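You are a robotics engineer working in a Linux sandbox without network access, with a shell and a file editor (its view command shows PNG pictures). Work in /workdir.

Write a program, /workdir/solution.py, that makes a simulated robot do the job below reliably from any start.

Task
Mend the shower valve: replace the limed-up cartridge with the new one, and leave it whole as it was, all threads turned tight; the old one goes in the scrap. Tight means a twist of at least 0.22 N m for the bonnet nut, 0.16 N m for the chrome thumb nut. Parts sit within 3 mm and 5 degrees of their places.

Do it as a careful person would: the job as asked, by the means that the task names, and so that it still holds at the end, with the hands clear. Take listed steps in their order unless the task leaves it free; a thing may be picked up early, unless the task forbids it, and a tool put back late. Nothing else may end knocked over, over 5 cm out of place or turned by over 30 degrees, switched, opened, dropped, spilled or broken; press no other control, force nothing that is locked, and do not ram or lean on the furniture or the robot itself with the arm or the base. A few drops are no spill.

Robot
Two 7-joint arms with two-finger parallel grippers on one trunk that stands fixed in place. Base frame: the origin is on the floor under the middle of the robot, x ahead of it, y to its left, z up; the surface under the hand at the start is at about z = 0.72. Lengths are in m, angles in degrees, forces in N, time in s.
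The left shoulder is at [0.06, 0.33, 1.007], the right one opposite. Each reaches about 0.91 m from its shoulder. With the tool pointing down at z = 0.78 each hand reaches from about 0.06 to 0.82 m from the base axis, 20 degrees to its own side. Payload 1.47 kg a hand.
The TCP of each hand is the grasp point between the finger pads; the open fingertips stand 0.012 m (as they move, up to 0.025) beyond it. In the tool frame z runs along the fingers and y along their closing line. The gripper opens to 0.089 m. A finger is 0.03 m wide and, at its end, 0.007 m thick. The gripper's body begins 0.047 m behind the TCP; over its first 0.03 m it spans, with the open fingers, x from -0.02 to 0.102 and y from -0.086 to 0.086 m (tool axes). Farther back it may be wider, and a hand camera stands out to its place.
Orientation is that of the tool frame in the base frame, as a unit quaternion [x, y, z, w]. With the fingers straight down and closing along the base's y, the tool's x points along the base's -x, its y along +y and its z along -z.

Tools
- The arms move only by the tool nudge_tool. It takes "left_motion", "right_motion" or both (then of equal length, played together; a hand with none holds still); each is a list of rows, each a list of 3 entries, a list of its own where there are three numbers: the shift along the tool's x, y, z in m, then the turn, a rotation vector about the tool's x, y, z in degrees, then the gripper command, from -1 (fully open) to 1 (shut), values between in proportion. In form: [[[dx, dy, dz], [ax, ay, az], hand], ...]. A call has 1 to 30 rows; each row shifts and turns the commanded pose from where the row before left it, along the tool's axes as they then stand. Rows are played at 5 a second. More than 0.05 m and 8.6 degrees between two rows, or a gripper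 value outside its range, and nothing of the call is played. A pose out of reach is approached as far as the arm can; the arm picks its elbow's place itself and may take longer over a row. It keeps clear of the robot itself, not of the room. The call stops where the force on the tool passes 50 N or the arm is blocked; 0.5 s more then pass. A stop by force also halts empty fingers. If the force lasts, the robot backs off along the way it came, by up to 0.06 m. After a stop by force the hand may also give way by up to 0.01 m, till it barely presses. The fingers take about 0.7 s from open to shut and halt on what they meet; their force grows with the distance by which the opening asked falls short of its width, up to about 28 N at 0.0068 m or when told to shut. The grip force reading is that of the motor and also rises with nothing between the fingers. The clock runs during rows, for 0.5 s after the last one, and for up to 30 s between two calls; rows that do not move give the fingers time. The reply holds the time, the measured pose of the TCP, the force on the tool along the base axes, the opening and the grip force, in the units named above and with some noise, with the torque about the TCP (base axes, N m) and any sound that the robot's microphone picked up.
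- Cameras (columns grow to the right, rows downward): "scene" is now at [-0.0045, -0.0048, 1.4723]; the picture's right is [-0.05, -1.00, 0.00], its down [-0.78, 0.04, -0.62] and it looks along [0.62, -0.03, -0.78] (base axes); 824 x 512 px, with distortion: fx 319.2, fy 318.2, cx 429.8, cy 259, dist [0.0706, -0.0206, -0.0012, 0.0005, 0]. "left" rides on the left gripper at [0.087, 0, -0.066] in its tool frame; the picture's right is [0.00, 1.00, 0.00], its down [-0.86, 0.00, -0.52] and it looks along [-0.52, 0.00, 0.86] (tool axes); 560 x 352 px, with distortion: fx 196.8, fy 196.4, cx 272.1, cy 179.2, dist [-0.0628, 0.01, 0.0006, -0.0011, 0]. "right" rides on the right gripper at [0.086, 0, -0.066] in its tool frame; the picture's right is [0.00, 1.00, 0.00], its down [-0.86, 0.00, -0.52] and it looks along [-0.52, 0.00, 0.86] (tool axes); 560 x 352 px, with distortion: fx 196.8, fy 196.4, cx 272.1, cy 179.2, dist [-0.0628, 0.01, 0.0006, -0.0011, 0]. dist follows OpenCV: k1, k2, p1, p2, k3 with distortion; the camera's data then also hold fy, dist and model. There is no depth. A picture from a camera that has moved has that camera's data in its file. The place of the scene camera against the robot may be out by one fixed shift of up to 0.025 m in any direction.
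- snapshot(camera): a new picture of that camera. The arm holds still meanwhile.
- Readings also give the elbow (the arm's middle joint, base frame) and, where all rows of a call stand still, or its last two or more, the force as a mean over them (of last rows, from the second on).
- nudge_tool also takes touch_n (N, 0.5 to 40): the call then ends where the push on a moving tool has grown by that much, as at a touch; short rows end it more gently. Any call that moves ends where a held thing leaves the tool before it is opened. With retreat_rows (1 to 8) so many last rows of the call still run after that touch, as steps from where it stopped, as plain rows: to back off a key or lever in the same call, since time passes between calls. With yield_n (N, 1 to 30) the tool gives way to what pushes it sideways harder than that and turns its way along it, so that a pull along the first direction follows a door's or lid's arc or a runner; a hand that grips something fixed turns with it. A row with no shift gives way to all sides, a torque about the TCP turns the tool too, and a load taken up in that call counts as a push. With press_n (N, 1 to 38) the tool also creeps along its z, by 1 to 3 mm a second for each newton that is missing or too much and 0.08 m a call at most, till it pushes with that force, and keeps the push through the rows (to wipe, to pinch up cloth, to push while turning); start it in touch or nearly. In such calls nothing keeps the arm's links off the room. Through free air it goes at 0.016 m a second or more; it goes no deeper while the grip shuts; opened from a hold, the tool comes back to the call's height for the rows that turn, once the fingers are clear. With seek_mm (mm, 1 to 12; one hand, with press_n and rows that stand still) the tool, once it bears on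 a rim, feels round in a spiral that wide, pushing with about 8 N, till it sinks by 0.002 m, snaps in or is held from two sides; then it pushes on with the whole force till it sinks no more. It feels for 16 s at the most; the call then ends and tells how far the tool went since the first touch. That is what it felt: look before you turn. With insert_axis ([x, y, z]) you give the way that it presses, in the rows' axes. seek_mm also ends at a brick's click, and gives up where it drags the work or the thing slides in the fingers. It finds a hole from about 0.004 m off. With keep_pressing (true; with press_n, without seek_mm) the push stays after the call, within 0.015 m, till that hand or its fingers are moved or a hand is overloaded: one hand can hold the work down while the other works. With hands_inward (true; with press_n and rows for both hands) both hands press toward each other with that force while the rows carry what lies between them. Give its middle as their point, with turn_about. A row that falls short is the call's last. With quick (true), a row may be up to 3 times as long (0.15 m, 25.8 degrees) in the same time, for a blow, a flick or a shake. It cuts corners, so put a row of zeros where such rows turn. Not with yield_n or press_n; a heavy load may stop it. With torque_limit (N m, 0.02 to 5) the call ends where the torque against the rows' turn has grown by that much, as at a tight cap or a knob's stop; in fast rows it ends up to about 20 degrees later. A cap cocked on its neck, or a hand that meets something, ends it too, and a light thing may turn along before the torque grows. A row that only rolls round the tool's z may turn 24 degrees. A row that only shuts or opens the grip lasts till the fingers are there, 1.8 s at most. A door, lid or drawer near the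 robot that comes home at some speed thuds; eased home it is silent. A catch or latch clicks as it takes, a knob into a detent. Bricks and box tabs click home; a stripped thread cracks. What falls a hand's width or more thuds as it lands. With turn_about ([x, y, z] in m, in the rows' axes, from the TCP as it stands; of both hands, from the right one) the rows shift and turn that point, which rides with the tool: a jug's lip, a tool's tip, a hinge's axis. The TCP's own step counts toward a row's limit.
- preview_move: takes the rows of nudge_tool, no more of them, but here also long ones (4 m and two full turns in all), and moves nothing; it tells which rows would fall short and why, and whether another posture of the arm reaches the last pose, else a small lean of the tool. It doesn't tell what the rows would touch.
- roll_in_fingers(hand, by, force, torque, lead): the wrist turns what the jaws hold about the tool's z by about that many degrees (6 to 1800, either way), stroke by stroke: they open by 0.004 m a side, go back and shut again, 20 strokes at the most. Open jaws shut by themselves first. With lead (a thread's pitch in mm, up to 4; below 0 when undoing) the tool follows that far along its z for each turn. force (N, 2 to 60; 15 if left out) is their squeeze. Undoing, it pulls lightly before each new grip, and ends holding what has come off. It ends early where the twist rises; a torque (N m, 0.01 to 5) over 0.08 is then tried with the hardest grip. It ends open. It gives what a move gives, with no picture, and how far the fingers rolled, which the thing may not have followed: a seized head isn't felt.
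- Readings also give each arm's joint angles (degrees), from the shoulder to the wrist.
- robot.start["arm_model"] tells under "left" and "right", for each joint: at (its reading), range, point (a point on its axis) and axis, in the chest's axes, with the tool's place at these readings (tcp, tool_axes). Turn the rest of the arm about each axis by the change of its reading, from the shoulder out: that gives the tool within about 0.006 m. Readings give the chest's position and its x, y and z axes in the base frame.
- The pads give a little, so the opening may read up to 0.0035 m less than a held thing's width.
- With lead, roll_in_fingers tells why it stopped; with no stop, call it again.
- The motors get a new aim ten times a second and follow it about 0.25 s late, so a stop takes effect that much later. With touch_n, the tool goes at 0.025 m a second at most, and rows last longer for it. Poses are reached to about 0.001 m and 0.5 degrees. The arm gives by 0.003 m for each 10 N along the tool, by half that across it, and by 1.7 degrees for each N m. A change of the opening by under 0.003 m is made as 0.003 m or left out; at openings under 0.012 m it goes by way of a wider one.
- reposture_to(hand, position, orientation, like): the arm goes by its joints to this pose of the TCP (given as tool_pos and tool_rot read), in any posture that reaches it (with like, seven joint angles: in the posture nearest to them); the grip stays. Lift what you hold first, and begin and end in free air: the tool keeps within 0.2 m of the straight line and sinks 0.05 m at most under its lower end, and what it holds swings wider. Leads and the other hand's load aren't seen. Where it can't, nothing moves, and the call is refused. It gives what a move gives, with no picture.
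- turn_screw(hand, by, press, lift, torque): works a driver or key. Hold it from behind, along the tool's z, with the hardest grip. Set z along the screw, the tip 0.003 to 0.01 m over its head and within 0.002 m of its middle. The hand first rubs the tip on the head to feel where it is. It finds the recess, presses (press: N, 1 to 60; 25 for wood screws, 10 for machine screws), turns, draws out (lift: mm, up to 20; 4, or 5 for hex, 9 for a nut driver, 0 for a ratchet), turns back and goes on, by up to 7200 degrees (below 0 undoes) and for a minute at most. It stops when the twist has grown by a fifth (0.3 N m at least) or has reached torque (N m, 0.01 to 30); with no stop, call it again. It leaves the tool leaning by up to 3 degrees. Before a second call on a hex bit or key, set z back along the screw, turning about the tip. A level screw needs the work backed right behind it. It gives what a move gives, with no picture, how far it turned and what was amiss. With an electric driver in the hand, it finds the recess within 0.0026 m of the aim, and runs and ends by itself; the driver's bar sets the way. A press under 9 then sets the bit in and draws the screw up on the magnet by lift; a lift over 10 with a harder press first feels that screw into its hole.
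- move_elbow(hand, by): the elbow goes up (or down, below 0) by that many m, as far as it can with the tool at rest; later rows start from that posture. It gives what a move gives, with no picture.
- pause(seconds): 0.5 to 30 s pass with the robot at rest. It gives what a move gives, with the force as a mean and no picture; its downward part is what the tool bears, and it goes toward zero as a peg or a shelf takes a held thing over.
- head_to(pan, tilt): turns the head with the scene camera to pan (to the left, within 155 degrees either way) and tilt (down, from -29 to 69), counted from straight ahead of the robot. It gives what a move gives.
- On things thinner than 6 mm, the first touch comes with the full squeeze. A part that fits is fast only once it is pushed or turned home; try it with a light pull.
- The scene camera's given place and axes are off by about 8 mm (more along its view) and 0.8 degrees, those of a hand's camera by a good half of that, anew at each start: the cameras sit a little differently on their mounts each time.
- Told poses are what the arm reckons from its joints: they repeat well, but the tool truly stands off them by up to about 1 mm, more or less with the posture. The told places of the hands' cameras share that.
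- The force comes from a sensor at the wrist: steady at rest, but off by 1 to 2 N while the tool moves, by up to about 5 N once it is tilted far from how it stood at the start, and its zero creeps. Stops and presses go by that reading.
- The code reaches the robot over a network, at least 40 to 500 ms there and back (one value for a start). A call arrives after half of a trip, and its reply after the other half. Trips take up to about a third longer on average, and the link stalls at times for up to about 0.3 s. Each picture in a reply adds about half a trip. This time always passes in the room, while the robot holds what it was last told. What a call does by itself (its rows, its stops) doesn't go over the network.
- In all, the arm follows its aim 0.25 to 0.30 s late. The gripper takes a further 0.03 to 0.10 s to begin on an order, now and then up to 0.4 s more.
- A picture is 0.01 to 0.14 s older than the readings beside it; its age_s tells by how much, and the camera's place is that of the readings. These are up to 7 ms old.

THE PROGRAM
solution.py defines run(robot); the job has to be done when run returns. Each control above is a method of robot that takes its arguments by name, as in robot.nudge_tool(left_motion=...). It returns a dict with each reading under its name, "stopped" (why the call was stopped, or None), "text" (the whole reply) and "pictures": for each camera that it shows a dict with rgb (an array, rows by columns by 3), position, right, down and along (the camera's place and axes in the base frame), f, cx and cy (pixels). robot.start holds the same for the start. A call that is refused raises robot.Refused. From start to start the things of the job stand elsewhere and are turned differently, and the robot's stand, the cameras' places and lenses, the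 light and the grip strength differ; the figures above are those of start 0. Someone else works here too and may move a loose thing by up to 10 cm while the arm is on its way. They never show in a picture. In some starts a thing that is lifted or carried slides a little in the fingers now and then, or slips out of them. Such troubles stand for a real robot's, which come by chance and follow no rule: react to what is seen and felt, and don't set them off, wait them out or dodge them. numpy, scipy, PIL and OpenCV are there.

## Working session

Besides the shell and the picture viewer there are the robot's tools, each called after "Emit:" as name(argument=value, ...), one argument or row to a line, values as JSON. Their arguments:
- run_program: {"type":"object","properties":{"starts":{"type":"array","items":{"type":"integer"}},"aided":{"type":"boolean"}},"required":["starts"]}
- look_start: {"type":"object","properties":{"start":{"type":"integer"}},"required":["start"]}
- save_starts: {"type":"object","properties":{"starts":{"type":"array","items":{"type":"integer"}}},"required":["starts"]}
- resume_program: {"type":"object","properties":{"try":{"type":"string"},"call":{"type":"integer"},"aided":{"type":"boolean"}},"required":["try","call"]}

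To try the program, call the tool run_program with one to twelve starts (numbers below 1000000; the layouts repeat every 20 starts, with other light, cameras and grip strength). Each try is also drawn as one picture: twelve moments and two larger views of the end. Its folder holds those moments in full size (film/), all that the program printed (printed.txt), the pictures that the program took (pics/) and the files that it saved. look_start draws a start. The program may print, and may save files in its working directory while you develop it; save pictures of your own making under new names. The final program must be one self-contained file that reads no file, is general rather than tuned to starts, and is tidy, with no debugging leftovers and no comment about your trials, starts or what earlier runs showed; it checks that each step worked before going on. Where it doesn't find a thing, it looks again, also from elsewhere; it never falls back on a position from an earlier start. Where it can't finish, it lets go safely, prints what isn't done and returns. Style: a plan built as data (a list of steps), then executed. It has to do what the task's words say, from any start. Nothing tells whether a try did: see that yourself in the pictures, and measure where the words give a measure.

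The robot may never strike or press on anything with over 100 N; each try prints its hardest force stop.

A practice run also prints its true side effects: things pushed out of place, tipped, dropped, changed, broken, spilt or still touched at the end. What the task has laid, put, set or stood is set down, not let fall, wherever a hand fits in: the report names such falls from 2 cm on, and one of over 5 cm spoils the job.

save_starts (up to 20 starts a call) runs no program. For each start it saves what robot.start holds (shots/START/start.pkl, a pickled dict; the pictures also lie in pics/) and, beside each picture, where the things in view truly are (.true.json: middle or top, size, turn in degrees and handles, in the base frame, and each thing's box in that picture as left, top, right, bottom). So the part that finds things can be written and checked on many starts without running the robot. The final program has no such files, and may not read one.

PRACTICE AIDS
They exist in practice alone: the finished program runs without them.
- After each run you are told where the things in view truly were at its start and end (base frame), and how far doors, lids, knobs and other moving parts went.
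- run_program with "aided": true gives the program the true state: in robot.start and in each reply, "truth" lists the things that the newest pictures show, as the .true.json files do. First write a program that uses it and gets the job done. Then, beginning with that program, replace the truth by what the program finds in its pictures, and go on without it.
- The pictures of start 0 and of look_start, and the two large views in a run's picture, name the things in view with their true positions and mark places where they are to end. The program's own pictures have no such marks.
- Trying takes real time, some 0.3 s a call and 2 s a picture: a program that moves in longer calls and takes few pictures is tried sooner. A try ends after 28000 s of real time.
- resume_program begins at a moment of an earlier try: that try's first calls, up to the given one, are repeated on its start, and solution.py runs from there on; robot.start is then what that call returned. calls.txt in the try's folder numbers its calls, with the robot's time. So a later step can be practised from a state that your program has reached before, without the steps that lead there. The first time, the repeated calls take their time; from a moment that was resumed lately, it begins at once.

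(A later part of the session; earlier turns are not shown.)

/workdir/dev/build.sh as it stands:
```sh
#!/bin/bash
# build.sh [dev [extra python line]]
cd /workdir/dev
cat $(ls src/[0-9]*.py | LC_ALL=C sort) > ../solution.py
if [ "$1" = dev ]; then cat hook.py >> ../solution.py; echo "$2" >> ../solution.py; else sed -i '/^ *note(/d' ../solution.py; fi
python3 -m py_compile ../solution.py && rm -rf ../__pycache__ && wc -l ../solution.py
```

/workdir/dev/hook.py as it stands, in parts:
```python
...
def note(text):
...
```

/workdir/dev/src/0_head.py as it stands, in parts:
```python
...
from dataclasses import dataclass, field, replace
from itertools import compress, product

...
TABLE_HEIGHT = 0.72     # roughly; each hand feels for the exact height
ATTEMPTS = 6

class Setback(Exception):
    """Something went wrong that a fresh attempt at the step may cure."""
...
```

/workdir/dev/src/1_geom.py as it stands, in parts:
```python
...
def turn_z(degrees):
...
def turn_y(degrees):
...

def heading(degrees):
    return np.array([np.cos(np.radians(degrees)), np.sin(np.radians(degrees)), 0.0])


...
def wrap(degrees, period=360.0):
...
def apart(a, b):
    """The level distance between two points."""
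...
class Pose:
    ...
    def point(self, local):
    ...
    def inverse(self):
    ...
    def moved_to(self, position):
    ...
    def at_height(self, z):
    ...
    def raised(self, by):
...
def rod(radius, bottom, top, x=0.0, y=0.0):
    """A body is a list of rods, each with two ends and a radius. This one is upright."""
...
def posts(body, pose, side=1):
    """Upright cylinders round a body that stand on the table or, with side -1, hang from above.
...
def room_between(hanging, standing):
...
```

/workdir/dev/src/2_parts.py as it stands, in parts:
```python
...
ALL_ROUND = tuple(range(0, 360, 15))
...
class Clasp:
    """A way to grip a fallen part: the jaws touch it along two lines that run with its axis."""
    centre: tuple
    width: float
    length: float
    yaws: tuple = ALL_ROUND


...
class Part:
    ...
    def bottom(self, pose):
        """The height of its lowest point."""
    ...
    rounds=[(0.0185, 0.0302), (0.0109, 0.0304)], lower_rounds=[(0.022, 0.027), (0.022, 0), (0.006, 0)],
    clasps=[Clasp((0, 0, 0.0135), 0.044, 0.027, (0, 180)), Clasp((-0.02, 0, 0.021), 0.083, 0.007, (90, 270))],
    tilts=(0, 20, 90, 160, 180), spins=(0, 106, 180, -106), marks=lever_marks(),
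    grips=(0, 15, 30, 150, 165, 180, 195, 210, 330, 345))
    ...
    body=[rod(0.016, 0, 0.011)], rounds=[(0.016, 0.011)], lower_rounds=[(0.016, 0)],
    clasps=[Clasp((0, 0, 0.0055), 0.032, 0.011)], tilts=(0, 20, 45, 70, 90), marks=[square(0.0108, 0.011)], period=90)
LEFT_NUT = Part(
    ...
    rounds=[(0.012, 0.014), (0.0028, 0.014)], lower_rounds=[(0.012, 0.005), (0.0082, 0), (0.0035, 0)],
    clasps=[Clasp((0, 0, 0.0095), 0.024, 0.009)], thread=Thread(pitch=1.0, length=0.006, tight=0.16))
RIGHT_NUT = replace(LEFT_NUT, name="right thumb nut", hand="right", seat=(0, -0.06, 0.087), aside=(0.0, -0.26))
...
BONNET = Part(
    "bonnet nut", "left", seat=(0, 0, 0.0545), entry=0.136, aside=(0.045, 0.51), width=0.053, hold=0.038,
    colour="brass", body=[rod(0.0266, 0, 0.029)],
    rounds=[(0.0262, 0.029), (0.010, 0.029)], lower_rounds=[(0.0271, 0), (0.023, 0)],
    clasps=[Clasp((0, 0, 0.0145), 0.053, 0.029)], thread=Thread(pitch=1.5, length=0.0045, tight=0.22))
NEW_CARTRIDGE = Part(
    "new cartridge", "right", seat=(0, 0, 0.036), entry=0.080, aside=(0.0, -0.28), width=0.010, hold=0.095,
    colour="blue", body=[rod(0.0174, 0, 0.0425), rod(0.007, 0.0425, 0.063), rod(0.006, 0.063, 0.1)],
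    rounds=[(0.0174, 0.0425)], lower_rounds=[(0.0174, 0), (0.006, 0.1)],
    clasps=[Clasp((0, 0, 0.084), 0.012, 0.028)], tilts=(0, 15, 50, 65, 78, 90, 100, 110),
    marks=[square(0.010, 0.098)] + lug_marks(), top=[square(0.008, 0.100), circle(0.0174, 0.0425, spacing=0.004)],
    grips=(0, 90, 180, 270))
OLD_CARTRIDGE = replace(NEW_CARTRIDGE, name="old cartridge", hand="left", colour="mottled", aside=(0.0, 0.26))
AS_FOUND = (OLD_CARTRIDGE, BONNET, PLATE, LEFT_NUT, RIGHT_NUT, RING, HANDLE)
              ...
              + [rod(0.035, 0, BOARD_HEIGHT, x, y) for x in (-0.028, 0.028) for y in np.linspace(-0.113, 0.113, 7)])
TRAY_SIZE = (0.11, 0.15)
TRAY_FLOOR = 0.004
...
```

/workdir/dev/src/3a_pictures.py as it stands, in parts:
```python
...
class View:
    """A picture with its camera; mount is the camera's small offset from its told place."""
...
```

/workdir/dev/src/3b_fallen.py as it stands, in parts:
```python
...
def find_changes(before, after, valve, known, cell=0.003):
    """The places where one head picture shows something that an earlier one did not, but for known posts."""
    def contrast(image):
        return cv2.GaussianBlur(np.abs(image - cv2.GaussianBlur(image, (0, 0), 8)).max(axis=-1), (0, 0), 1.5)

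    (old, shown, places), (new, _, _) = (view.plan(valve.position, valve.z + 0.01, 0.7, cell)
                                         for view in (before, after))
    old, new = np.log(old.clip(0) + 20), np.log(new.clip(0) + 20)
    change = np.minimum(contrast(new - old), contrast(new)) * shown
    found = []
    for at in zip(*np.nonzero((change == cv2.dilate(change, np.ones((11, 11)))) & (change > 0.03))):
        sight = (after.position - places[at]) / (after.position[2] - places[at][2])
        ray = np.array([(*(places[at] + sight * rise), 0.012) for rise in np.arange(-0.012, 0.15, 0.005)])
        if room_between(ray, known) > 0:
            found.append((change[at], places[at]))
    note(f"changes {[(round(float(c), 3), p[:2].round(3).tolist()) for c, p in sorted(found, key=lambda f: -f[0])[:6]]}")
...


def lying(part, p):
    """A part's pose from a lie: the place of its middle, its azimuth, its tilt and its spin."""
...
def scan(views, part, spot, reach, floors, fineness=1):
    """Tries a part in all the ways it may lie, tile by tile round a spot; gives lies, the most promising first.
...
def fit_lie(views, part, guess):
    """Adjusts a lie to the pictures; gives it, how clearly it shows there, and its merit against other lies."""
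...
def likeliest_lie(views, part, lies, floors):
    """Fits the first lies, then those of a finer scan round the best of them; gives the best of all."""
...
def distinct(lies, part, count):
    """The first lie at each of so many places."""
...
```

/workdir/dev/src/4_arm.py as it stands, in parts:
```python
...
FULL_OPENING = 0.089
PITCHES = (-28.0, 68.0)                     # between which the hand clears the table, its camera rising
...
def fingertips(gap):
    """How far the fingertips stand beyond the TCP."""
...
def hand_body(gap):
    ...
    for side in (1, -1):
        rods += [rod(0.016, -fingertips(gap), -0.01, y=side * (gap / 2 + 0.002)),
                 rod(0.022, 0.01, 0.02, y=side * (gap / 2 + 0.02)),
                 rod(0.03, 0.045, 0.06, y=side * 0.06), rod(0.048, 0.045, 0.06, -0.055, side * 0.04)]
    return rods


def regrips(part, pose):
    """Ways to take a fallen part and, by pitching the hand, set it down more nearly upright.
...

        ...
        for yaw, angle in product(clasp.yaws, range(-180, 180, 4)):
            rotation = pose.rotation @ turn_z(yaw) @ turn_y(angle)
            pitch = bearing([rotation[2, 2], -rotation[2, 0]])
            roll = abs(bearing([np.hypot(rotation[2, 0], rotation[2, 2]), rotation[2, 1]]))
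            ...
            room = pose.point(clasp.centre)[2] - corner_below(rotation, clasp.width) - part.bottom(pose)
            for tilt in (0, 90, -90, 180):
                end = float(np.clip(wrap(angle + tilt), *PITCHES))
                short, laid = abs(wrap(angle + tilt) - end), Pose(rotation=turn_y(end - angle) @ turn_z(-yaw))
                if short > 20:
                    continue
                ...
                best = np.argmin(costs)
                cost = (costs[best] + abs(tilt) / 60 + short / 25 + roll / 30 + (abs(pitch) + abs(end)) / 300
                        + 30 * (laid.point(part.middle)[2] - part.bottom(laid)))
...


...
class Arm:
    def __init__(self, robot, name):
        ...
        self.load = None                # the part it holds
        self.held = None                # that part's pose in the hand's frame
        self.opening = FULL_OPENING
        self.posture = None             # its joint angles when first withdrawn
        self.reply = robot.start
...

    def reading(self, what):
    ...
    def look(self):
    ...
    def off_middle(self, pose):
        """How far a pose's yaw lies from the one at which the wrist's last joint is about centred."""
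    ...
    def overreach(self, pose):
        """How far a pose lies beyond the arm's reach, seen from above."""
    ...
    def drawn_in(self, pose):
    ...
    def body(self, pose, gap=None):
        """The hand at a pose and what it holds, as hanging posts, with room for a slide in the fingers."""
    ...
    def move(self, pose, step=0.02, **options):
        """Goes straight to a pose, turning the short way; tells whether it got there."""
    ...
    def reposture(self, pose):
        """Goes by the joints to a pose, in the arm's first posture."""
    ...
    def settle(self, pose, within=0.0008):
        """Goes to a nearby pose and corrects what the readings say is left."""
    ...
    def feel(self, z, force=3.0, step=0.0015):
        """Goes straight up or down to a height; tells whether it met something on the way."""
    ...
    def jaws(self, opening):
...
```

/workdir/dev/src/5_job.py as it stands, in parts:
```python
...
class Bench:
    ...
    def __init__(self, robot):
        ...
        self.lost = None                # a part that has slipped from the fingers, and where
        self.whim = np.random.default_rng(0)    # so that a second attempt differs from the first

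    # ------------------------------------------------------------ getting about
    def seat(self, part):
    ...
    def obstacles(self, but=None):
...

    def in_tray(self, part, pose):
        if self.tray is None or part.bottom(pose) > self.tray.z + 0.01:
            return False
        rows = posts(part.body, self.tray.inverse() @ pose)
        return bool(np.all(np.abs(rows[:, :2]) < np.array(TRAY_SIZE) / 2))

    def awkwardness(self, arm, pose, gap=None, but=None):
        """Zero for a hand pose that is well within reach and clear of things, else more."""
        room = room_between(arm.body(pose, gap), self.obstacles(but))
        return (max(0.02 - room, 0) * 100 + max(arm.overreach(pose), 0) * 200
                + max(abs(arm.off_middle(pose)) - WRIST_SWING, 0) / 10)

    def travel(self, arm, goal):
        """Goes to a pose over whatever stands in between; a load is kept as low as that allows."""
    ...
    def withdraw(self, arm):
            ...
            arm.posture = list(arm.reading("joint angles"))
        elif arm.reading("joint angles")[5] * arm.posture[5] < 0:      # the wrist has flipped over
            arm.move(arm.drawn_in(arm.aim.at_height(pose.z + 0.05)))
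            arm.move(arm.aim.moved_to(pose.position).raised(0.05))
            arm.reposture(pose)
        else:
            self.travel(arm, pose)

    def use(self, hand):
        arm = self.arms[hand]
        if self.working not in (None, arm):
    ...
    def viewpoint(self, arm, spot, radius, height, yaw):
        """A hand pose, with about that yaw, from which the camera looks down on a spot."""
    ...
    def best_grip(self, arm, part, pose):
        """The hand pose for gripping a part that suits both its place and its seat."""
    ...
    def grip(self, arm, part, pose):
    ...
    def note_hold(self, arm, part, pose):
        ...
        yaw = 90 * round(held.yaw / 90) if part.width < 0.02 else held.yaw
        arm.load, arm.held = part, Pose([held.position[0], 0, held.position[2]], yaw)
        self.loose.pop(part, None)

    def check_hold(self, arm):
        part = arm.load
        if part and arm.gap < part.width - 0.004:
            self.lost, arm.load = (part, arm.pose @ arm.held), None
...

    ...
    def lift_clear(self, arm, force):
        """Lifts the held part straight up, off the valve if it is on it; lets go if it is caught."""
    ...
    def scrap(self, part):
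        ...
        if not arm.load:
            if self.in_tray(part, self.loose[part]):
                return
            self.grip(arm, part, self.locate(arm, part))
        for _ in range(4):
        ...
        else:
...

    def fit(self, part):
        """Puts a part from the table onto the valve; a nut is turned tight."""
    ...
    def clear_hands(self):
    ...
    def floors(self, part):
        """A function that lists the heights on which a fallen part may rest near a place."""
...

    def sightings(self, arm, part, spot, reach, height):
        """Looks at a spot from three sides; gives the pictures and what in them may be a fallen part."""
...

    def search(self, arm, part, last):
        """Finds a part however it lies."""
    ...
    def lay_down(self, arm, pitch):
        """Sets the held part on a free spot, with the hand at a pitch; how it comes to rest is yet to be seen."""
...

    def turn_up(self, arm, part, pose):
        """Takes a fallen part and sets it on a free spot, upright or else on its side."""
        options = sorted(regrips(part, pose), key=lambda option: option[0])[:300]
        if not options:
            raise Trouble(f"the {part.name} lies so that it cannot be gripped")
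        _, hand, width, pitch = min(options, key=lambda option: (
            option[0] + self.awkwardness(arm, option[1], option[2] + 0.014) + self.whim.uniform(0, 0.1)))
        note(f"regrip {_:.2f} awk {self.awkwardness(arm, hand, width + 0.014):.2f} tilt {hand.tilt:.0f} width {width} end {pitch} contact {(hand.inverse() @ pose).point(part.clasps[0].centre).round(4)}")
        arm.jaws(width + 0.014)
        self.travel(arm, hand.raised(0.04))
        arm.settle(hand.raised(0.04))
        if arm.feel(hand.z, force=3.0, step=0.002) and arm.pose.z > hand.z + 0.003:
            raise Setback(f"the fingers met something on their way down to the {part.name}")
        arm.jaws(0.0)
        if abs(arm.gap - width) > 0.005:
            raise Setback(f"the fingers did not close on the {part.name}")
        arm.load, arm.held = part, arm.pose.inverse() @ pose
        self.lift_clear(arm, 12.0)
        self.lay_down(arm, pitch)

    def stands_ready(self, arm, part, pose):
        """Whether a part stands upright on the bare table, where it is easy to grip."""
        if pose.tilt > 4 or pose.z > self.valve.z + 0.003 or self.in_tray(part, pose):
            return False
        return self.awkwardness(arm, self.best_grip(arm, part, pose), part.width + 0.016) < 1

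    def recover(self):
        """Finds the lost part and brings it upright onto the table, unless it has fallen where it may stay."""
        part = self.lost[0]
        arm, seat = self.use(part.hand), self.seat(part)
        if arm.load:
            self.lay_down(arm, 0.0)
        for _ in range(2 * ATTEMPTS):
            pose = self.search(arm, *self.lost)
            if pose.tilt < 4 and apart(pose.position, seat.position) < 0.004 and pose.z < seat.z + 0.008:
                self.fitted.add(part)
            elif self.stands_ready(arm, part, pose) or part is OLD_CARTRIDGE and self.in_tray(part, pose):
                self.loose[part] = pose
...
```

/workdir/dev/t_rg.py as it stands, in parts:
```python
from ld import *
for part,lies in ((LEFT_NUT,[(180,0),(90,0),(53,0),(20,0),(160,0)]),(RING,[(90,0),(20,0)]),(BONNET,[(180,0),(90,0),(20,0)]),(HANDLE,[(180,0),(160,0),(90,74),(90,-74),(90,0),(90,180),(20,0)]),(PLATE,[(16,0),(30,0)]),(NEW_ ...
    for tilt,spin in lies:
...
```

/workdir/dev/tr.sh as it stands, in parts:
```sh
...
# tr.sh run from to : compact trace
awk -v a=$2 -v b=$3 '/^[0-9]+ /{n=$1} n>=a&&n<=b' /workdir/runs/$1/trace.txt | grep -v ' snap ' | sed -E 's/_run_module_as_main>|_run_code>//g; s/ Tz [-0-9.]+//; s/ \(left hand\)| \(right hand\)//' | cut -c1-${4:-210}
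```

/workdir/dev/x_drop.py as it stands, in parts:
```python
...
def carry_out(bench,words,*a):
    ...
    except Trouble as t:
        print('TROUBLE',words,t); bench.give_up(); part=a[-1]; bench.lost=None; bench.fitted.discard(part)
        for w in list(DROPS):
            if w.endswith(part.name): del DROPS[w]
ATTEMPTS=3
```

```bash
cd /workdir/dev; python3 - <<'EOF'
p='src/2_parts.py'; s=open(p).read()
s=s.replace("spins=(0, 106, 180, -106)","spins=(0, 109, 180, -109)")
s=s.replace("    clasps=[Clasp((0, 0, 0.084), 0.012, 0.028)], tilts=(0, 15, 50, 65, 78, 90, 100, 110),\n",
"    clasps=[Clasp((0, 0, 0.084), 0.012, 0.028), Clasp((0, 0, 0.02), 0.035, 0.007)],\n    tilts=(0, 15, 50, 65, 78, 90, 100, 110),\n")
s=s.replace('''TRAY_SIZE = (0.11, 0.15)''','''TABLE_REACH = (-0.17, 0.45, 0.62)       # from the valve: toward the robot, away from it, to either side
TRAY_SIZE = (0.11, 0.15)''')
open(p,'w').write(s)

p='src/3b_fallen.py'; s=open(p).read()
s=s.replace('''    change = np.minimum(contrast(new - old), contrast(new)) * shown
''','''    x, y, _ = np.moveaxis(places - valve.position, -1, 0)
    on_table = shown & (x > TABLE_REACH[0]) & (x < TABLE_REACH[1]) & (np.abs(y) < TABLE_REACH[2])
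    change = np.minimum(contrast(new - old), contrast(new)) * on_table
''')
s=s.replace("(change > 0.03)","(change > 0.05)")
s=s.replace('"""The places where one head picture shows something that an earlier one did not, but for known posts."""',
 '"""The places on the table, the clearest first, that show something new and are not hidden by known posts."""')
open(p,'w').write(s)

p='src/5_job.py'; s=open(p).read()
s=s.replace('''        room = room_between(arm.body(pose, gap), self.obstacles(but))
        return (max(0.02 - room, 0) * 100 + max(arm.overreach(pose), 0) * 200
''','''        body = arm.body(pose, gap)
        room = room_between(body, self.obstacles(but))
        beyond = np.max(np.abs(body[:, 1] - self.valve.position[1]) + body[:, 3]) - TABLE_REACH[2] - 0.06
        return (max(0.02 - room, 0) * 100 + (max(arm.overreach(pose), 0) + max(beyond, 0)) * 200
''')
s=s.replace('''        elif arm.reading("joint angles")[5] * arm.posture[5] < 0:      # the wrist has flipped over
            arm.move(arm.drawn_in(arm.aim.at_height(pose.z + 0.05)))
            arm.move(arm.aim.moved_to(pose.position).raised(0.05))
            arm.reposture(pose)
        else:
            self.travel(arm, pose)
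''','''        elif arm.reading("joint angles")[5] * arm.posture[5] < 0:      # the wrist has flipped over
            arm.move(arm.drawn_in(arm.aim.at_height(pose.z + 0.05)))
            arm.move(arm.aim.moved_to(pose.position).raised(0.05))
        else:
            self.travel(arm, pose)
        note(f"posture off {np.round(np.subtract(arm.reading('joint angles'), arm.posture))}")
        if np.abs(np.subtract(arm.reading("joint angles"), arm.posture)).max() > 50:
            arm.reposture(pose)
''')
a=s.index("    def sightings("); b=s.index("    def search(")
s=s[:a]+'''    def vacant(self, lie):
        """Whether no other part is known to be where a fallen one seems to lie."""
        others = [(other, self.seat(other)) for other in self.fitted - {OLD_CARTRIDGE, NEW_CARTRIDGE}]
        return all(np.linalg.norm(lie[:3] - pose.point(other.middle)) > 0.8 * other.body[0][2]
                   for other, pose in others + list(self.loose.items()))

    def sightings(self, arm, part, spot, reach, height):
        """Looks at a spot from three sides; gives the pictures and the lies in which they may show a part."""
        views, middle = [], -arm.off_middle(Pose(spot))
        for turn in (-105, 0, 105):
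            self.travel(arm, self.viewpoint(arm, spot, 0.75 * (height + 0.066), height, middle + turn))
            views.append(arm.look())
        return views, list(filter(self.vacant, scan(views, part, spot, reach, self.floors(part))))

    def examine(self, arm, part, spot):
        """The pose of a fallen part that lies at a spot, as seen from close by, or None."""
        best, clearest = None, 0.4
        for _ in range(2):
            views, lies = self.sightings(arm, part, spot, part.span + 0.012, max(0.09, 1.6 * part.span))
            lie, clear, _ = likeliest_lie(views, part, lies, self.floors(part)) if lies else (None, 0, 0)
            note(f"close {lie is not None and lie.round(4).tolist()} {clear:.2f}")
            if clear < 0.25 or not self.vacant(lie):
                break
            if clear > clearest:
                best, clearest = lying(part, lie), clear - 0.1
            spot, aimed_at = np.array([*lie[:2], max(part.bottom(lying(part, lie)), self.valve.z)]), spot
            if np.linalg.norm(spot - aimed_at) < 0.02:
                break
        return best

    def leads(self, arm, part, last):
        """Spots where a lost part may lie: what is new to the head camera, then what the hand's camera makes out."""
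        self.clear_hands()
        view = View(self.robot.snapshot(camera="scene")["pictures"]["scene"])
        view.position = self.overview.position
        known = [self.clutter + (0.03, 0, 0, 0)] + [posts(other.body, self.seat(other)) for other in AS_FOUND]
        known += [posts(other.body, pose) for other, pose in self.loose.items()]
        places = find_changes(self.overview, view, self.valve, np.vstack(known))
        self.use(arm.name).jaws(FULL_OPENING)
        yield from [place - (0, 0, 0.01) for place in places if arm.overreach(Pose(place)) < 0.06][:4]
        for spot in (self.valve.position, last.at_height(self.valve.z).position):
            views, lies = self.sightings(arm, part, spot, 0.15, 0.23)
            fits = sorted((fit_lie(views, part, lie) for lie in distinct(lies, part, 10)), key=lambda fit: -fit[1])
            note(f"wide {[(f[0].round(3).tolist(), round(float(f[1]), 2)) for f in fits[:4]]}")
            for lie, clear, _ in fits[:3]:
                if clear > 0.25 and self.vacant(lie):
                    yield np.array([*lie[:2], part.bottom(lying(part, lie))])

'''+s[b:]
s=s.replace('''        options = sorted(regrips(part, pose), key=lambda option: option[0])[:300]
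''','''        options = list(regrips(part, pose))
''')
s=s.replace('''            elif self.stands_ready(arm, part, pose) or part is OLD_CARTRIDGE and self.in_tray(part, pose):''','''            elif self.stands_ready(arm, part, pose):''')
s=s.replace('''        """Finds the lost part and brings it upright onto the table, unless it has fallen where it may stay."""''','''        """Finds the lost part and brings it upright onto the table, unless it has fallen onto its seat."""''')
s=s.replace('''            if self.in_tray(part, self.loose[part]):
                return
''','')
s=s.replace('''    def in_tray(self, part, pose):
        if self.tray is None or part.bottom(pose) > self.tray.z + 0.01:
            return False
        rows = posts(part.body, self.tray.inverse() @ pose)
        return bool(np.all(np.abs(rows[:, :2]) < np.array(TRAY_SIZE) / 2))

''','')
s=s.replace('''        if pose.tilt > 4 or pose.z > self.valve.z + 0.003 or self.in_tray(part, pose):
            return False
''','''        if pose.tilt > 4 or pose.z > self.valve.z + 0.003 or self.tray and apart(pose.position, self.tray.position) < 0.09:
            return False
''')
open(p,'w').write(s)
EOF
cd /workdir/runs; awk '/== take off the stop ring/,/== again 0 stop/' 024_start0/trace.txt | grep -E -B1 'regrip|PRINT|close' | sed -E 's/_run_module_as_main>|_run_code>//g' | grep -v snap | cut -c1-200 | tail -12;  awk '/== again 0 old/,/== again 0 new/' 024_start5/trace.txt | grep -E -B2 'regrip|PRINT|close' | grep -v snap| sed -E 's/_run_module_as_main>|_run_code>//g' | cut -c1-220 | tail -22;  awk '/== undo the bonnet/,/== put the old/' 024_start5/trace.txt | grep -E 'T bonnet|regrip|PRINT|close|changes' | cut -c1-200 | tail
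```

```text
--
      * close False 0.00
--
      * close False 0.00
--
      * close [0.545, -0.0168, 0.8235, 198.1246, 90.1967, -0.0] 0.69
      * regrip 1.58 awk 2.78 tilt 10 width 0.032 end 68.0 contact [ 0.008   0.     -0.0225]
--
135 t348 l recover>turn_up>feel p 0.5345 -0.0202 0.8589 e -0.2 -9.9 18.4 F 1.3 0.6 -0.2 Tz 0.00 g 0.0456 0 j7 -82 stopped in row 15 (left hand): touch
      * PRINT take off the stop ring: the fingers met something on their way down to the stop ring
136 t350 l back_off p 0.5334 -0.0205 0.8997 e -0.2 -10.0 18.3 F 0.0 0.5 0.2 Tz -0.03 g 0.0456 0 j7 -83 
      * PRINT TROUBLE take off the stop ring 3 attempts failed
      * close [0.5806, 0.1667, 0.737, 98.9755, 92.731, 0.0] 0.55
--
768 t2668 l examine>sightings>travel p 0.5813 0.1521 0.8469 e -0.1 0.4 -89.1 F -0.6 -0.3 -0.1 Tz 0.01 g 0.0888 0 j7 142 
      * close [0.5808, 0.1667, 0.7386, 99.0237, 93.5867, 0.0] 0.60
      * regrip 1.16 awk 3.38 tilt 26 width 0.012 end 68.0 contact [-0.     -0.     -0.0198]
--
774 t2682 l recover>turn_up>settle p 0.5700 0.2367 0.7922 e -0.1 -25.3 -80.8 F -0.6 -0.4 -0.2 Tz 0.05 g 0.0256 0 j7 132 
775 t2684 l recover>turn_up>feel p 0.5696 0.2373 0.7792 e -0.1 -25.3 -80.8 F -0.4 -0.7 0.7 Tz 0.02 g 0.0256 0 j7 132 stopped in row 9 (left hand): touch
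      * PRINT again 0 old cartridge: the fingers met something on their way down to the old cartridge
--
785 t2712 l examine>sightings>travel p 0.5511 0.2240 0.8459 e 0.2 -0.0 -83.7 F -0.7 -0.5 0.1 Tz 0.01 g 0.0883 0 j7 156 
      * close [0.5803, 0.1674, 0.7373, 98.0799, 90.5782, 0.0] 0.55
--
791 t2733 l examine>sightings>travel p 0.5804 0.1532 0.8467 e 0.1 0.2 -89.0 F -0.5 -0.4 0.0 Tz 0.00 g 0.0883 0 j7 153 
      * close [0.5805, 0.167, 0.7372, 99.4744, 92.2029, -0.0] 0.60
      * regrip 1.13 awk 3.42 tilt 24 width 0.012 end 68.0 contact [-0.     -0.     -0.0188]
--
796 t2746 l recover>turn_up>settle p 0.5689 0.2366 0.7916 e 0.1 -24.5 -80.7 F -0.4 0.2 -0.3 Tz 0.03 g 0.0264 0 j7 145 
797 t2748 l recover>turn_up>feel p 0.5691 0.2367 0.7787 e 0.2 -24.5 -80.7 F -0.2 -0.2 0.5 Tz 0.01 g 0.0264 0 j7 145 stopped in row 9 (left hand): touch
      * PRINT again 0 old cartridge: the fingers met something on their way down to the old cartridge
798 t2751 l back_off p 0.5683 0.2358 0.8186 e 0.2 -24.5 -80.7 F -0.5 0.2 -0.2 Tz 0.03 g 0.0264 0 j7 146 
      * PRINT TROUBLE again 0 old cartridge 3 attempts failed
      * PRINT undo the bonnet nut: the bonnet nut slipped out of the fingers
      * changes [(1.219, [0.925, -0.317]), (0.956, [0.997, -0.407]), (0.917, [1.117, -0.356]), (0.843, [0.625, -0.749]), (0.793, [0.784, -0.089]), (0.767, [0.763, -0.224])]
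      * close False 0.00
      * close False 0.00
      * PRINT undo the bonnet nut: the left arm was stopped on its way
      * changes [(1.187, [0.925, -0.317]), (0.955, [0.997, -0.407]), (0.928, [1.117, -0.356]), (0.83, [0.628, -0.749]), (0.784, [0.763, -0.227]), (0.78, [0.784, -0.089])]
      * close [0.7457, -0.01, 0.7468, 172.4771, 88.4616, 0.0] 0.31
      * regrip 1.67 awk 7.87 tilt 44 width 0.053 end -28.0 contact [-0.      0.     -0.0111]
      * PRINT undo the bonnet nut: the fingers met something on their way down to the bonnet nut
      * PRINT TROUBLE undo the bonnet nut 3 attempts failed
```

```bash
cd /workdir/dev; python3 - <<'EOF'
p='src/2_parts.py'; s=open(p).read()
s=s.replace('''    """A way to grip a fallen part: the jaws touch it along two lines that run with its axis."""
    centre: tuple
    width: float
    length: float
    yaws: tuple = ALL_ROUND
''','''    """A way to grip a fallen part: the jaws touch it along two lines, on its sides or on its end faces."""
    centre: tuple
    width: float
    length: float
    yaws: tuple = ALL_ROUND
    by_faces: bool = False


def by_faces(height, length):
    return Clasp((0, 0, height / 2), height, length, (0, 180), by_faces=True)
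''')
s=s.replace("Clasp((-0.02, 0, 0.021), 0.083, 0.007, (90, 270))],","Clasp((-0.02, 0, 0.021), 0.083, 0.007, (90, 270)),\n            by_faces(0.0304, 0.03)],")
s=s.replace("clasps=[Clasp((0, 0, 0.0055), 0.032, 0.011)], tilts=(0, 20, 45, 70, 90), marks=","clasps=[Clasp((0, 0, 0.0055), 0.032, 0.011), by_faces(0.011, 0.025)], tilts=(0, 20, 45, 70, 90),\n    marks=")
s=s.replace("clasps=[Clasp((0, 0, 0.0095), 0.024, 0.009)], thread","clasps=[Clasp((0, 0, 0.0095), 0.024, 0.009), by_faces(0.014, 0.014)],\n    thread")
s=s.replace("clasps=[Clasp((0, 0, 0.0145), 0.053, 0.029)], thread","clasps=[Clasp((0, 0, 0.0145), 0.053, 0.029), by_faces(0.029, 0.04)],\n    thread")
open(p,'w').write(s)

p='src/1_geom.py'; s=open(p).read()
s=s.replace('''def heading(''','''def turn_x(degrees):
    return Rot.from_euler("x", degrees, degrees=True).as_matrix()


def heading(''')
open(p,'w').write(s)

p='src/4_arm.py'; s=open(p).read()
s=s.replace('''            rotation = pose.rotation @ turn_z(yaw) @ turn_y(angle)
''','''            jaws = turn_x(90 * clasp.by_faces) @ turn_z(yaw) @ turn_y(angle)
            rotation = pose.rotation @ jaws
''')
s=s.replace('''            for tilt in (0, 90, -90, 180):
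                end = float(np.clip(wrap(angle + tilt), *PITCHES))
                short, laid = abs(wrap(angle + tilt) - end), Pose(rotation=turn_y(end - angle) @ turn_z(-yaw))
''','''            for square_on in wrap(angle + np.arange(0, 360, 90)):
                end = float(np.clip(square_on, *PITCHES))
                short, laid = abs(square_on - end), Pose(rotation=turn_y(end) @ jaws.T)
''')
s=s.replace("costs[best] + abs(tilt) / 60 + short / 25 +","costs[best] + laid.tilt / 60 + short / 25 +")
s=s.replace('''        rods += [rod(0.016, -fingertips(gap), -0.01, y=side * (gap / 2 + 0.002)),
                 rod(0.022,''','''        rods += [rod(0.008, -fingertips(gap), -0.005, x, side * (gap / 2 + 0.004)) for x in (-0.008, 0.008)]
        rods += [rod(0.022,''')
s=s.replace('''        self.held = None                # that part's pose in the hand's frame
''','''        self.held = None                # that part's pose in the hand's frame
        self.width = 0.0                # and its width between the jaws
''')
open(p,'w').write(s)

p='src/5_job.py'; s=open(p).read()
s=s.replace("        arm.load, arm.held = part, Pose([held.position[0], 0, held.position[2]], yaw)","        arm.load, arm.held, arm.width = part, Pose([held.position[0], 0, held.position[2]], yaw), part.width")
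s=s.replace("if part and arm.gap < part.width - 0.004:","if part and arm.gap < arm.width - 0.004:")
s=s.replace("        self.whim = np.random.default_rng(0)    # so that a second attempt differs from the first\n","        self.blocked = []               # hand poses for gripping it that could not be reached\n")
a=s.index("    def turn_up("); b=s.index("    def recover(")
s=s[:a]+'''    def turn_up(self, arm, part, pose):
        """Takes a fallen part and sets it on a free spot, upright or else on its side."""
        def cost(option):
            merit, hand, width, _ = option
            awkwardness = self.awkwardness(arm, hand, width + 0.012)
            tried = sum(np.linalg.norm(hand.position - other.position) < 0.015
                        and np.trace(hand.rotation.T @ other.rotation) > 2.8 for other in self.blocked)
            return merit + awkwardness + 3 * max(awkwardness - 1.8, 0) + 2 * tried

        options = list(regrips(part, pose))
        if not options:
            raise Setback(f"the {part.name} lies so that it cannot be gripped")
        _, hand, width, pitch = min(options, key=cost)
        note(f"regrip {_:.2f} awk {self.awkwardness(arm, hand, width + 0.012):.2f} tilt {hand.tilt:.0f} width {width} end {pitch}")
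        self.blocked.append(hand)
        arm.jaws(width + 0.012)
        self.travel(arm, hand.raised(0.04))
        arm.settle(hand.raised(0.04))
        if arm.feel(hand.z, force=3.0, step=0.002) and arm.pose.z > hand.z + 0.003:
            raise Setback(f"the fingers met something on their way down to the {part.name}")
        arm.jaws(0.0)
        if abs(arm.gap - width) > 0.005:
            raise Setback(f"the fingers did not close on the {part.name}")
        arm.load, arm.held, arm.width = part, arm.pose.inverse() @ pose, arm.gap
        self.lift_clear(arm, 12.0)
        self.blocked = []
        self.lay_down(arm, pitch)

    def stands_ready(self, arm, part, pose):
        """Whether a part stands upright on the bare table, where it is easy to grip."""
        in_tray = self.tray and apart(pose.position, self.tray.position) < 0.09
        if pose.tilt > 4 or pose.z > self.valve.z + 0.003 or in_tray:
            return False
        return self.awkwardness(arm, self.best_grip(arm, part, pose), part.width + 0.016) < 1

'''+s[b:]
s=s.replace("# hand poses for gripping it that could not be reached","# hand poses in which gripping it has failed")
open(p,'w').write(s)
p='src/0_head.py'; s=open(p).read()
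s=s.replace("from itertools import compress, product","from itertools import product").replace("ATTEMPTS = 6","ATTEMPTS = 8")
open(p,'w').write(s)
EOF
sed -i 's/(90,74),(90,-74)/(90,109),(90,-109)/' t_rg.py; python3 t_rg.py | cut -c1-110
sed -i 's/self.whim/_rng/g; s/^ATTEMPTS=3/ATTEMPTS=5; _rng=np.random.default_rng(1)/' x_drop.py
python3 - <<'EOF'
p='/workdir/dev/x_drop.py'; s=open(p).read()
s=s.replace("bench.fitted.discard(part)\n","bench.fitted.discard(part)\n        if not part.name.endswith(('handle','cartridge')) and part is not BONNET and bench.robot.r.snapshot(camera='scene') and _onplate(bench): raise SystemExit\n")
s=s.replace("ATTEMPTS=5","def _onplate(b): return any(t['name'] in('stop ring','shower handle') and t['centre'][2]>0.79 for t in b.robot.r.snapshot(camera='scene')['truth'])\nATTEMPTS=5")
open(p,'w').write(s)
EOF
./build.sh dev "$(cat x_drop.py)"
```

```text
left thumb nut  t180 s   0 cost 3.91 pitch    0 roll  -0 end    0 -> tilt 180  u  -0.0 deep   2.0 drop  -2.5 w
left thumb nut  t 90 s   0 cost 1.29 pitch  -22 roll   0 end   68 -> tilt   0  u   8.0 deep   3.0 drop  -1.9 w
left thumb nut  t 53 s   0 cost 1.04 pitch   49 roll   0 end   -4 -> tilt   0  u   8.0 deep   5.0 drop  -2.9 w
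left thumb nut  t 20 s   0 cost 0.85 pitch   12 roll   0 end   -8 -> tilt   0  u  -0.0 deep   5.0 drop  -2.5 w
left thumb nut  t160 s   0 cost 2.73 pitch   -4 roll   0 end   66 -> tilt  90  u   6.0 deep   4.0 drop  -2.2 w
stop ring       t 90 s   0 cost 1.27 pitch  -22 roll   0 end   68 -> tilt   0  u  10.0 deep   2.0 drop  -0.1 w
stop ring       t 20 s   0 cost 0.85 pitch   20 roll   0 end    0 -> tilt   0  u   2.0 deep   3.0 drop  -2.5 w
bonnet nut      t180 s   0 cost 2.86 pitch  -24 roll   0 end   66 -> tilt  90  u   0.0 deep   5.0 drop -10.9 w
bonnet nut      t 90 s   0 cost 0.98 pitch  -22 roll   0 end   68 -> tilt   0  u   6.0 deep  10.0 drop  -2.4 w
bonnet nut      t 20 s   0 cost 0.67 pitch   20 roll   0 end    0 -> tilt   0  u  -0.0 deep  10.0 drop  -4.5 w
handle          t180 s   0 cost 2.68 pitch  -24 roll   0 end   66 -> tilt  90  u  -0.0 deep   8.0 drop  -5.0 w
handle          t160 s   0 cost 2.54 pitch   44 roll   0 end  -26 -> tilt  90  u  -0.0 deep  10.0 drop  -6.4 w
handle          t 90 s 109 cost 2.39 pitch   -1 roll   0 end  -20 -> tilt  90  u  -0.0 deep  10.0 drop  -7.5 w
handle          t 90 s-109 cost 2.39 pitch    1 roll   0 end   20 -> tilt  90  u   0.0 deep  10.0 drop  -7.5 w
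handle          t 90 s   0 cost 0.97 pitch  -22 roll   0 end   68 -> tilt   0  u   6.0 deep   8.0 drop  -2.2 w
handle          t 90 s 180 cost 0.97 pitch  -22 roll   0 end   68 -> tilt   0  u   6.0 deep   8.0 drop  -2.2 w
handle          t 20 s   0 cost 0.65 pitch   16 roll   0 end   -4 -> tilt   0  u  -0.0 deep  10.0 drop  -2.5 w
face plate      t 16 s   0 cost 0.64 pitch   16 roll   0 end    0 -> tilt   0  u   0.0 deep   9.0 drop  -2.5 w
face plate      t 30 s   0 cost 0.69 pitch   30 roll   0 end    0 -> tilt   0  u   0.0 deep   9.0 drop  -2.5 w
new cartridge   t 90 s   0 cost 1.10 pitch  -22 roll   0 end   68 -> tilt   0  u  -0.0 deep   8.0 drop -67.1 w
new cartridge   t 97 s   0 cost 1.48 pitch  -25 roll   0 end   68 -> tilt   4  u   0.0 deep   5.0 drop -69.2 w
new cartridge   t 78 s   0 cost 1.04 pitch  -26 roll   0 end   52 -> tilt   0  u   0.0 deep  10.0 drop -66.0 w
new cartridge   t 50 s   0 cost 0.95 pitch   -2 roll   0 end   48 -> tilt   0  u   0.0 deep  10.0 drop -66.2 w
1754 ../solution.py
```

Emit:
run_program(
  starts=[0,4,5,7],
  aided=true,
)

```text
start 0: the program ran to its end; ended at 5382 s after 1843 calls; force stops 0; side effects: none; picture: runs/025_start0/film.png
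truly, at the start (base frame, m): new cartridge middle [0.526, -0.301, 0.77], turned -111.0 degrees; face plate middle [0.525, -0.05, 0.814], turned -90.0 degrees; shower handle middle [0.505, -0.05, 0.85], turned -90.0 degrees; chrome thumb nut middle [0.525, 0.01, 0.814], turned -90.0 degrees; chrome thumb nut middle [0.525, -0.11, 0.814], turned -90.0 degrees; scrap top [0.685, 0.31, 0.724], turned -90.0 degrees
truly, at the end (base frame, m): new cartridge middle [0.54, -0.226, 0.77], turned -102.0 degrees; face plate middle [0.496, 0.374, 0.73], turned -61.0 degrees; stop ring middle [0.463, 0.215, 0.725], turned -137.0 degrees; shower handle middle [0.591, 0.404, 0.737], turned 115.0 degrees; bonnet nut middle [0.52, 0.177, 0.735], turned -149.0 degrees; chrome thumb nut middle [0.521, 0.265, 0.727], turned -52.0 degrees; chrome thumb nut middle [0.505, -0.37, 0.727], turned 176.0 degrees; limed-up cartridge middle [0.444, 0.27, 0.77], turned -32.0 degrees; scrap top [0.685, 0.31, 0.724], turned -90.0 degrees; shower valve leaflet middle [0.905, -0.021, 0.853], turned -102.0 degrees
take off the handle: the handle slipped out of the fingers
TROUBLE take off the handle the handle could not be stood upright
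take off the stop ring: the stop ring slipped out of the fingers
again 0 stop ring: the stop ring slipped out of the fingers
undo the left thumb nut: the left thumb nut slipped out of the fingers
again 0 left thumb nut: the left thumb nut slipped out of the fingers
again 0 left thumb nut: the left thumb nut was not found
again 0 left thumb nut: the left thumb nut was not found
again 0 left thumb nut: the left thumb nut was not found
again 0 left thumb nut: the left thumb nut was not found
TROUBLE again 0 left thumb nut 5 attempts failed
undo the right thumb nut: the right thumb nut slipped out of the fingers
TROUBLE undo the right thumb nut the right thumb nut could not be stood upright
take off the face plate: the face plate slipped out of the fingers
TROUBLE take off the face plate the face plate could not be stood upright
undo the bonnet nut: the bonnet nut slipped out of the fingers
again 0 bonnet nut: the bonnet nut slipped out of the fingers
put the old cartridge in the scrap: the old cartridge slipped out of the fingers
again 0 old cartridge: the old cartridge slipped out of the fingers
again 0 new cartridge: the new cartridge slipped out of the fingers
The valve is mended.

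start 4: the program ran to its end; ended at 4060 s after 1417 calls; force stops 0; side effects: valve handle on the floor; picture: runs/025_start4/film.png
truly, at the start (base frame, m): new cartridge middle [0.465, -0.406, 0.77], turned 159.0 degrees; face plate middle [0.375, 0.0, 0.814], turned -90.0 degrees; stop ring middle [0.375, 0.0, 0.83], turned -90.0 degrees; shower handle middle [0.355, 0.0, 0.85], turned -90.0 degrees; chrome thumb nut middle [0.375, 0.06, 0.814], turned -90.0 degrees; chrome thumb nut middle [0.375, -0.06, 0.814], turned -90.0 degrees; scrap top [0.535, 0.36, 0.724], turned -90.0 degrees; scrap tray middle [0.535, 0.36, 0.735], turned -90.0 degrees; shower valve leaflet middle [0.743, -0.035, 0.853], turned -91.0 degrees
truly, at the end (base frame, m): 
take off the handle: the handle slipped out of the fingers
take off the handle: the left arm was stopped on its way
take off the handle: the left arm was stopped on its way
take off the handle: the left arm was stopped on its way
take off the handle: the left arm was stopped on its way
TROUBLE take off the handle 5 attempts failed
take off the stop ring: the stop ring slipped out of the fingers
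again 0 stop ring: the stop ring slipped out of the fingers
undo the left thumb nut: the left thumb nut slipped out of the fingers
TROUBLE undo the left thumb nut the left thumb nut could not be stood upright
undo the right thumb nut: the right thumb nut slipped out of the fingers
again 0 right thumb nut: the right thumb nut slipped out of the fingers
again 0 right thumb nut: the right arm was stopped on its way
again 0 right thumb nut: the right arm was stopped on its way
again 0 right thumb nut: the right arm was stopped on its way
again 0 right thumb nut: the right thumb nut slipped out of the fingers
TROUBLE again 0 right thumb nut 5 attempts failed
take off the face plate: the face plate slipped out of the fingers
take off the face plate: the face plate slipped out of the fingers
TROUBLE take off the face plate the face plate could not be stood upright
undo the bonnet nut: the bonnet nut slipped out of the fingers
again 0 bonnet nut: the bonnet nut slipped out of the fingers
put the old cartridge in the scrap: the old cartridge slipped out of the fingers
again 0 old cartridge: the old cartridge slipped out of the fingers
TROUBLE again 0 old cartridge the old cartridge could not be stood upright
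again 0 new cartridge: the new cartridge slipped out of the fingers
The valve is mended.

start 5: the program ran to its end; ended at 8200 s after 2473 calls; force stops 0; side effects: valve worn was dropped, not set down; picture: runs/025_start5/film.png
truly, at the start (base frame, m): new cartridge middle [0.408, -0.257, 0.77], turned -103.0 degrees; face plate middle [0.475, -0.05, 0.814], turned -90.0 degrees; stop ring middle [0.475, -0.05, 0.83], turned -90.0 degrees; shower handle middle [0.455, -0.05, 0.85], turned -90.0 degrees; chrome thumb nut middle [0.475, 0.01, 0.814], turned -90.0 degrees; chrome thumb nut middle [0.475, -0.11, 0.814], turned -90.0 degrees; scrap top [0.635, 0.31, 0.724], turned -90.0 degrees; scrap tray middle [0.635, 0.31, 0.735], turned -90.0 degrees; shower valve leaflet middle [0.736, -0.121, 0.853], turned -87.0 degrees
truly, at the end (base frame, m): 
take off the handle: the handle slipped out of the fingers
take off the handle: the fingers met something on their way down to the handle
again 0 handle: the handle slipped out of the fingers
again 0 handle: the left arm was stopped on its way
again 0 handle: the left arm was stopped on its way
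again 0 handle: the left arm was stopped on its way
again 0 handle: the left arm was stopped on its way
TROUBLE again 0 handle 5 attempts failed
take off the stop ring: the fingers met something on their way down to the stop ring
take off the stop ring: the stop ring slipped out of the fingers
take off the stop ring: the fingers met something on their way down to the stop ring
take off the stop ring: the fingers did not close on the stop ring
again 0 stop ring: the stop ring slipped out of the fingers
undo the left thumb nut: the left thumb nut slipped out of the fingers
TROUBLE undo the left thumb nut the left thumb nut could not be stood upright
undo the right thumb nut: the right thumb nut slipped out of the fingers
TROUBLE undo the right thumb nut the right thumb nut could not be stood upright
take off the face plate: the face plate slipped out of the fingers
TROUBLE take off the face plate the face plate could not be stood upright
undo the bonnet nut: the bonnet nut slipped out of the fingers
again 0 bonnet nut: the bonnet nut slipped out of the fingers
put the old cartridge in the scrap: the old cartridge slipped out of the fingers
put the old cartridge in the scrap: the left arm was stopped on its way
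put the old cartridge in the scrap: the left arm was stopped on its way
put the old cartridge in the scrap: the left arm was stopped on its way
put the old cartridge in the scrap: the left arm was stopped on its way
TROUBLE put the old cartridge in the scrap 5 attempts failed
again 0 new cartridge: the new cartridge slipped out of the fingers
The valve is mended.

start 7: the program ran to its end; ended at 4109 s after 1454 calls; force stops 0; side effects: none; picture: runs/025_start7/film.png
truly, at the start (base frame, m): new cartridge middle [0.717, -0.307, 0.77], turned 133.0 degrees; face plate middle [0.525, -0.1, 0.814], turned -90.0 degrees; shower handle middle [0.505, -0.1, 0.85], turned -90.0 degrees; chrome thumb nut middle [0.525, -0.04, 0.814], turned -90.0 degrees; chrome thumb nut middle [0.525, -0.16, 0.814], turned -90.0 degrees; scrap top [0.685, 0.26, 0.724], turned -90.0 degrees
truly, at the end (base frame, m): new cartridge middle [0.55, -0.344, 0.77], turned -175.0 degrees; face plate middle [0.605, 0.46, 0.73], turned -175.0 degrees; stop ring middle [0.547, 0.222, 0.725], turned -87.0 degrees; shower handle middle [0.576, 0.339, 0.737], turned 126.0 degrees; bonnet nut middle [0.525, -0.1, 0.789], turned -90.0 degrees; chrome thumb nut middle [0.485, 0.401, 0.727], turned -122.0 degrees; chrome thumb nut middle [0.523, -0.36, 0.727], turned 102.0 degrees; limed-up cartridge middle [0.523, -0.1, 0.806], turned -90.0 degrees; scrap top [0.688, 0.261, 0.724], turned -89.0 degrees; shower valve leaflet middle [0.933, -0.168, 0.853], turned -92.0 degrees
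take off the handle: the handle slipped out of the fingers
TROUBLE take off the handle the handle could not be stood upright
take off the stop ring: the stop ring slipped out of the fingers
again 0 stop ring: the stop ring slipped out of the fingers
undo the left thumb nut: the left thumb nut slipped out of the fingers
again 0 left thumb nut: the fingers did not close on the left thumb nut
again 0 left thumb nut: the left thumb nut slipped out of the fingers
undo the right thumb nut: the right thumb nut slipped out of the fingers
TROUBLE undo the right thumb nut the right thumb nut could not be stood upright
take off the face plate: the face plate slipped out of the fingers
again 0 face plate: the face plate slipped out of the fingers
undo the bonnet nut: the left arm was stopped on its way
undo the bonnet nut: the left arm was stopped on its way
undo the bonnet nut: the left arm was stopped on its way
undo the bonnet nut: the left arm was stopped on its way
undo the bonnet nut: the left arm was stopped on its way
TROUBLE undo the bonnet nut 5 attempts failed
put the old cartridge in the scrap: the left arm was stopped on its way
put the old cartridge in the scrap: the left arm was stopped on its way
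put the old cartridge in the scrap: the left arm was stopped on its way
put the old cartridge in the scrap: the left arm was stopped on its way
put the old cartridge in the scrap: the left arm was stopped on its way
TROUBLE put the old cartridge in the scrap 5 attempts failed
again 0 new cartridge: the left arm was stopped on its way
again 0 new cartridge: the left arm was stopped on its way
again 0 new cartridge: the left arm was stopped on its way
again 0 new cartridge: the new cartridge slipped out of the fingers
The valve is mended.
```

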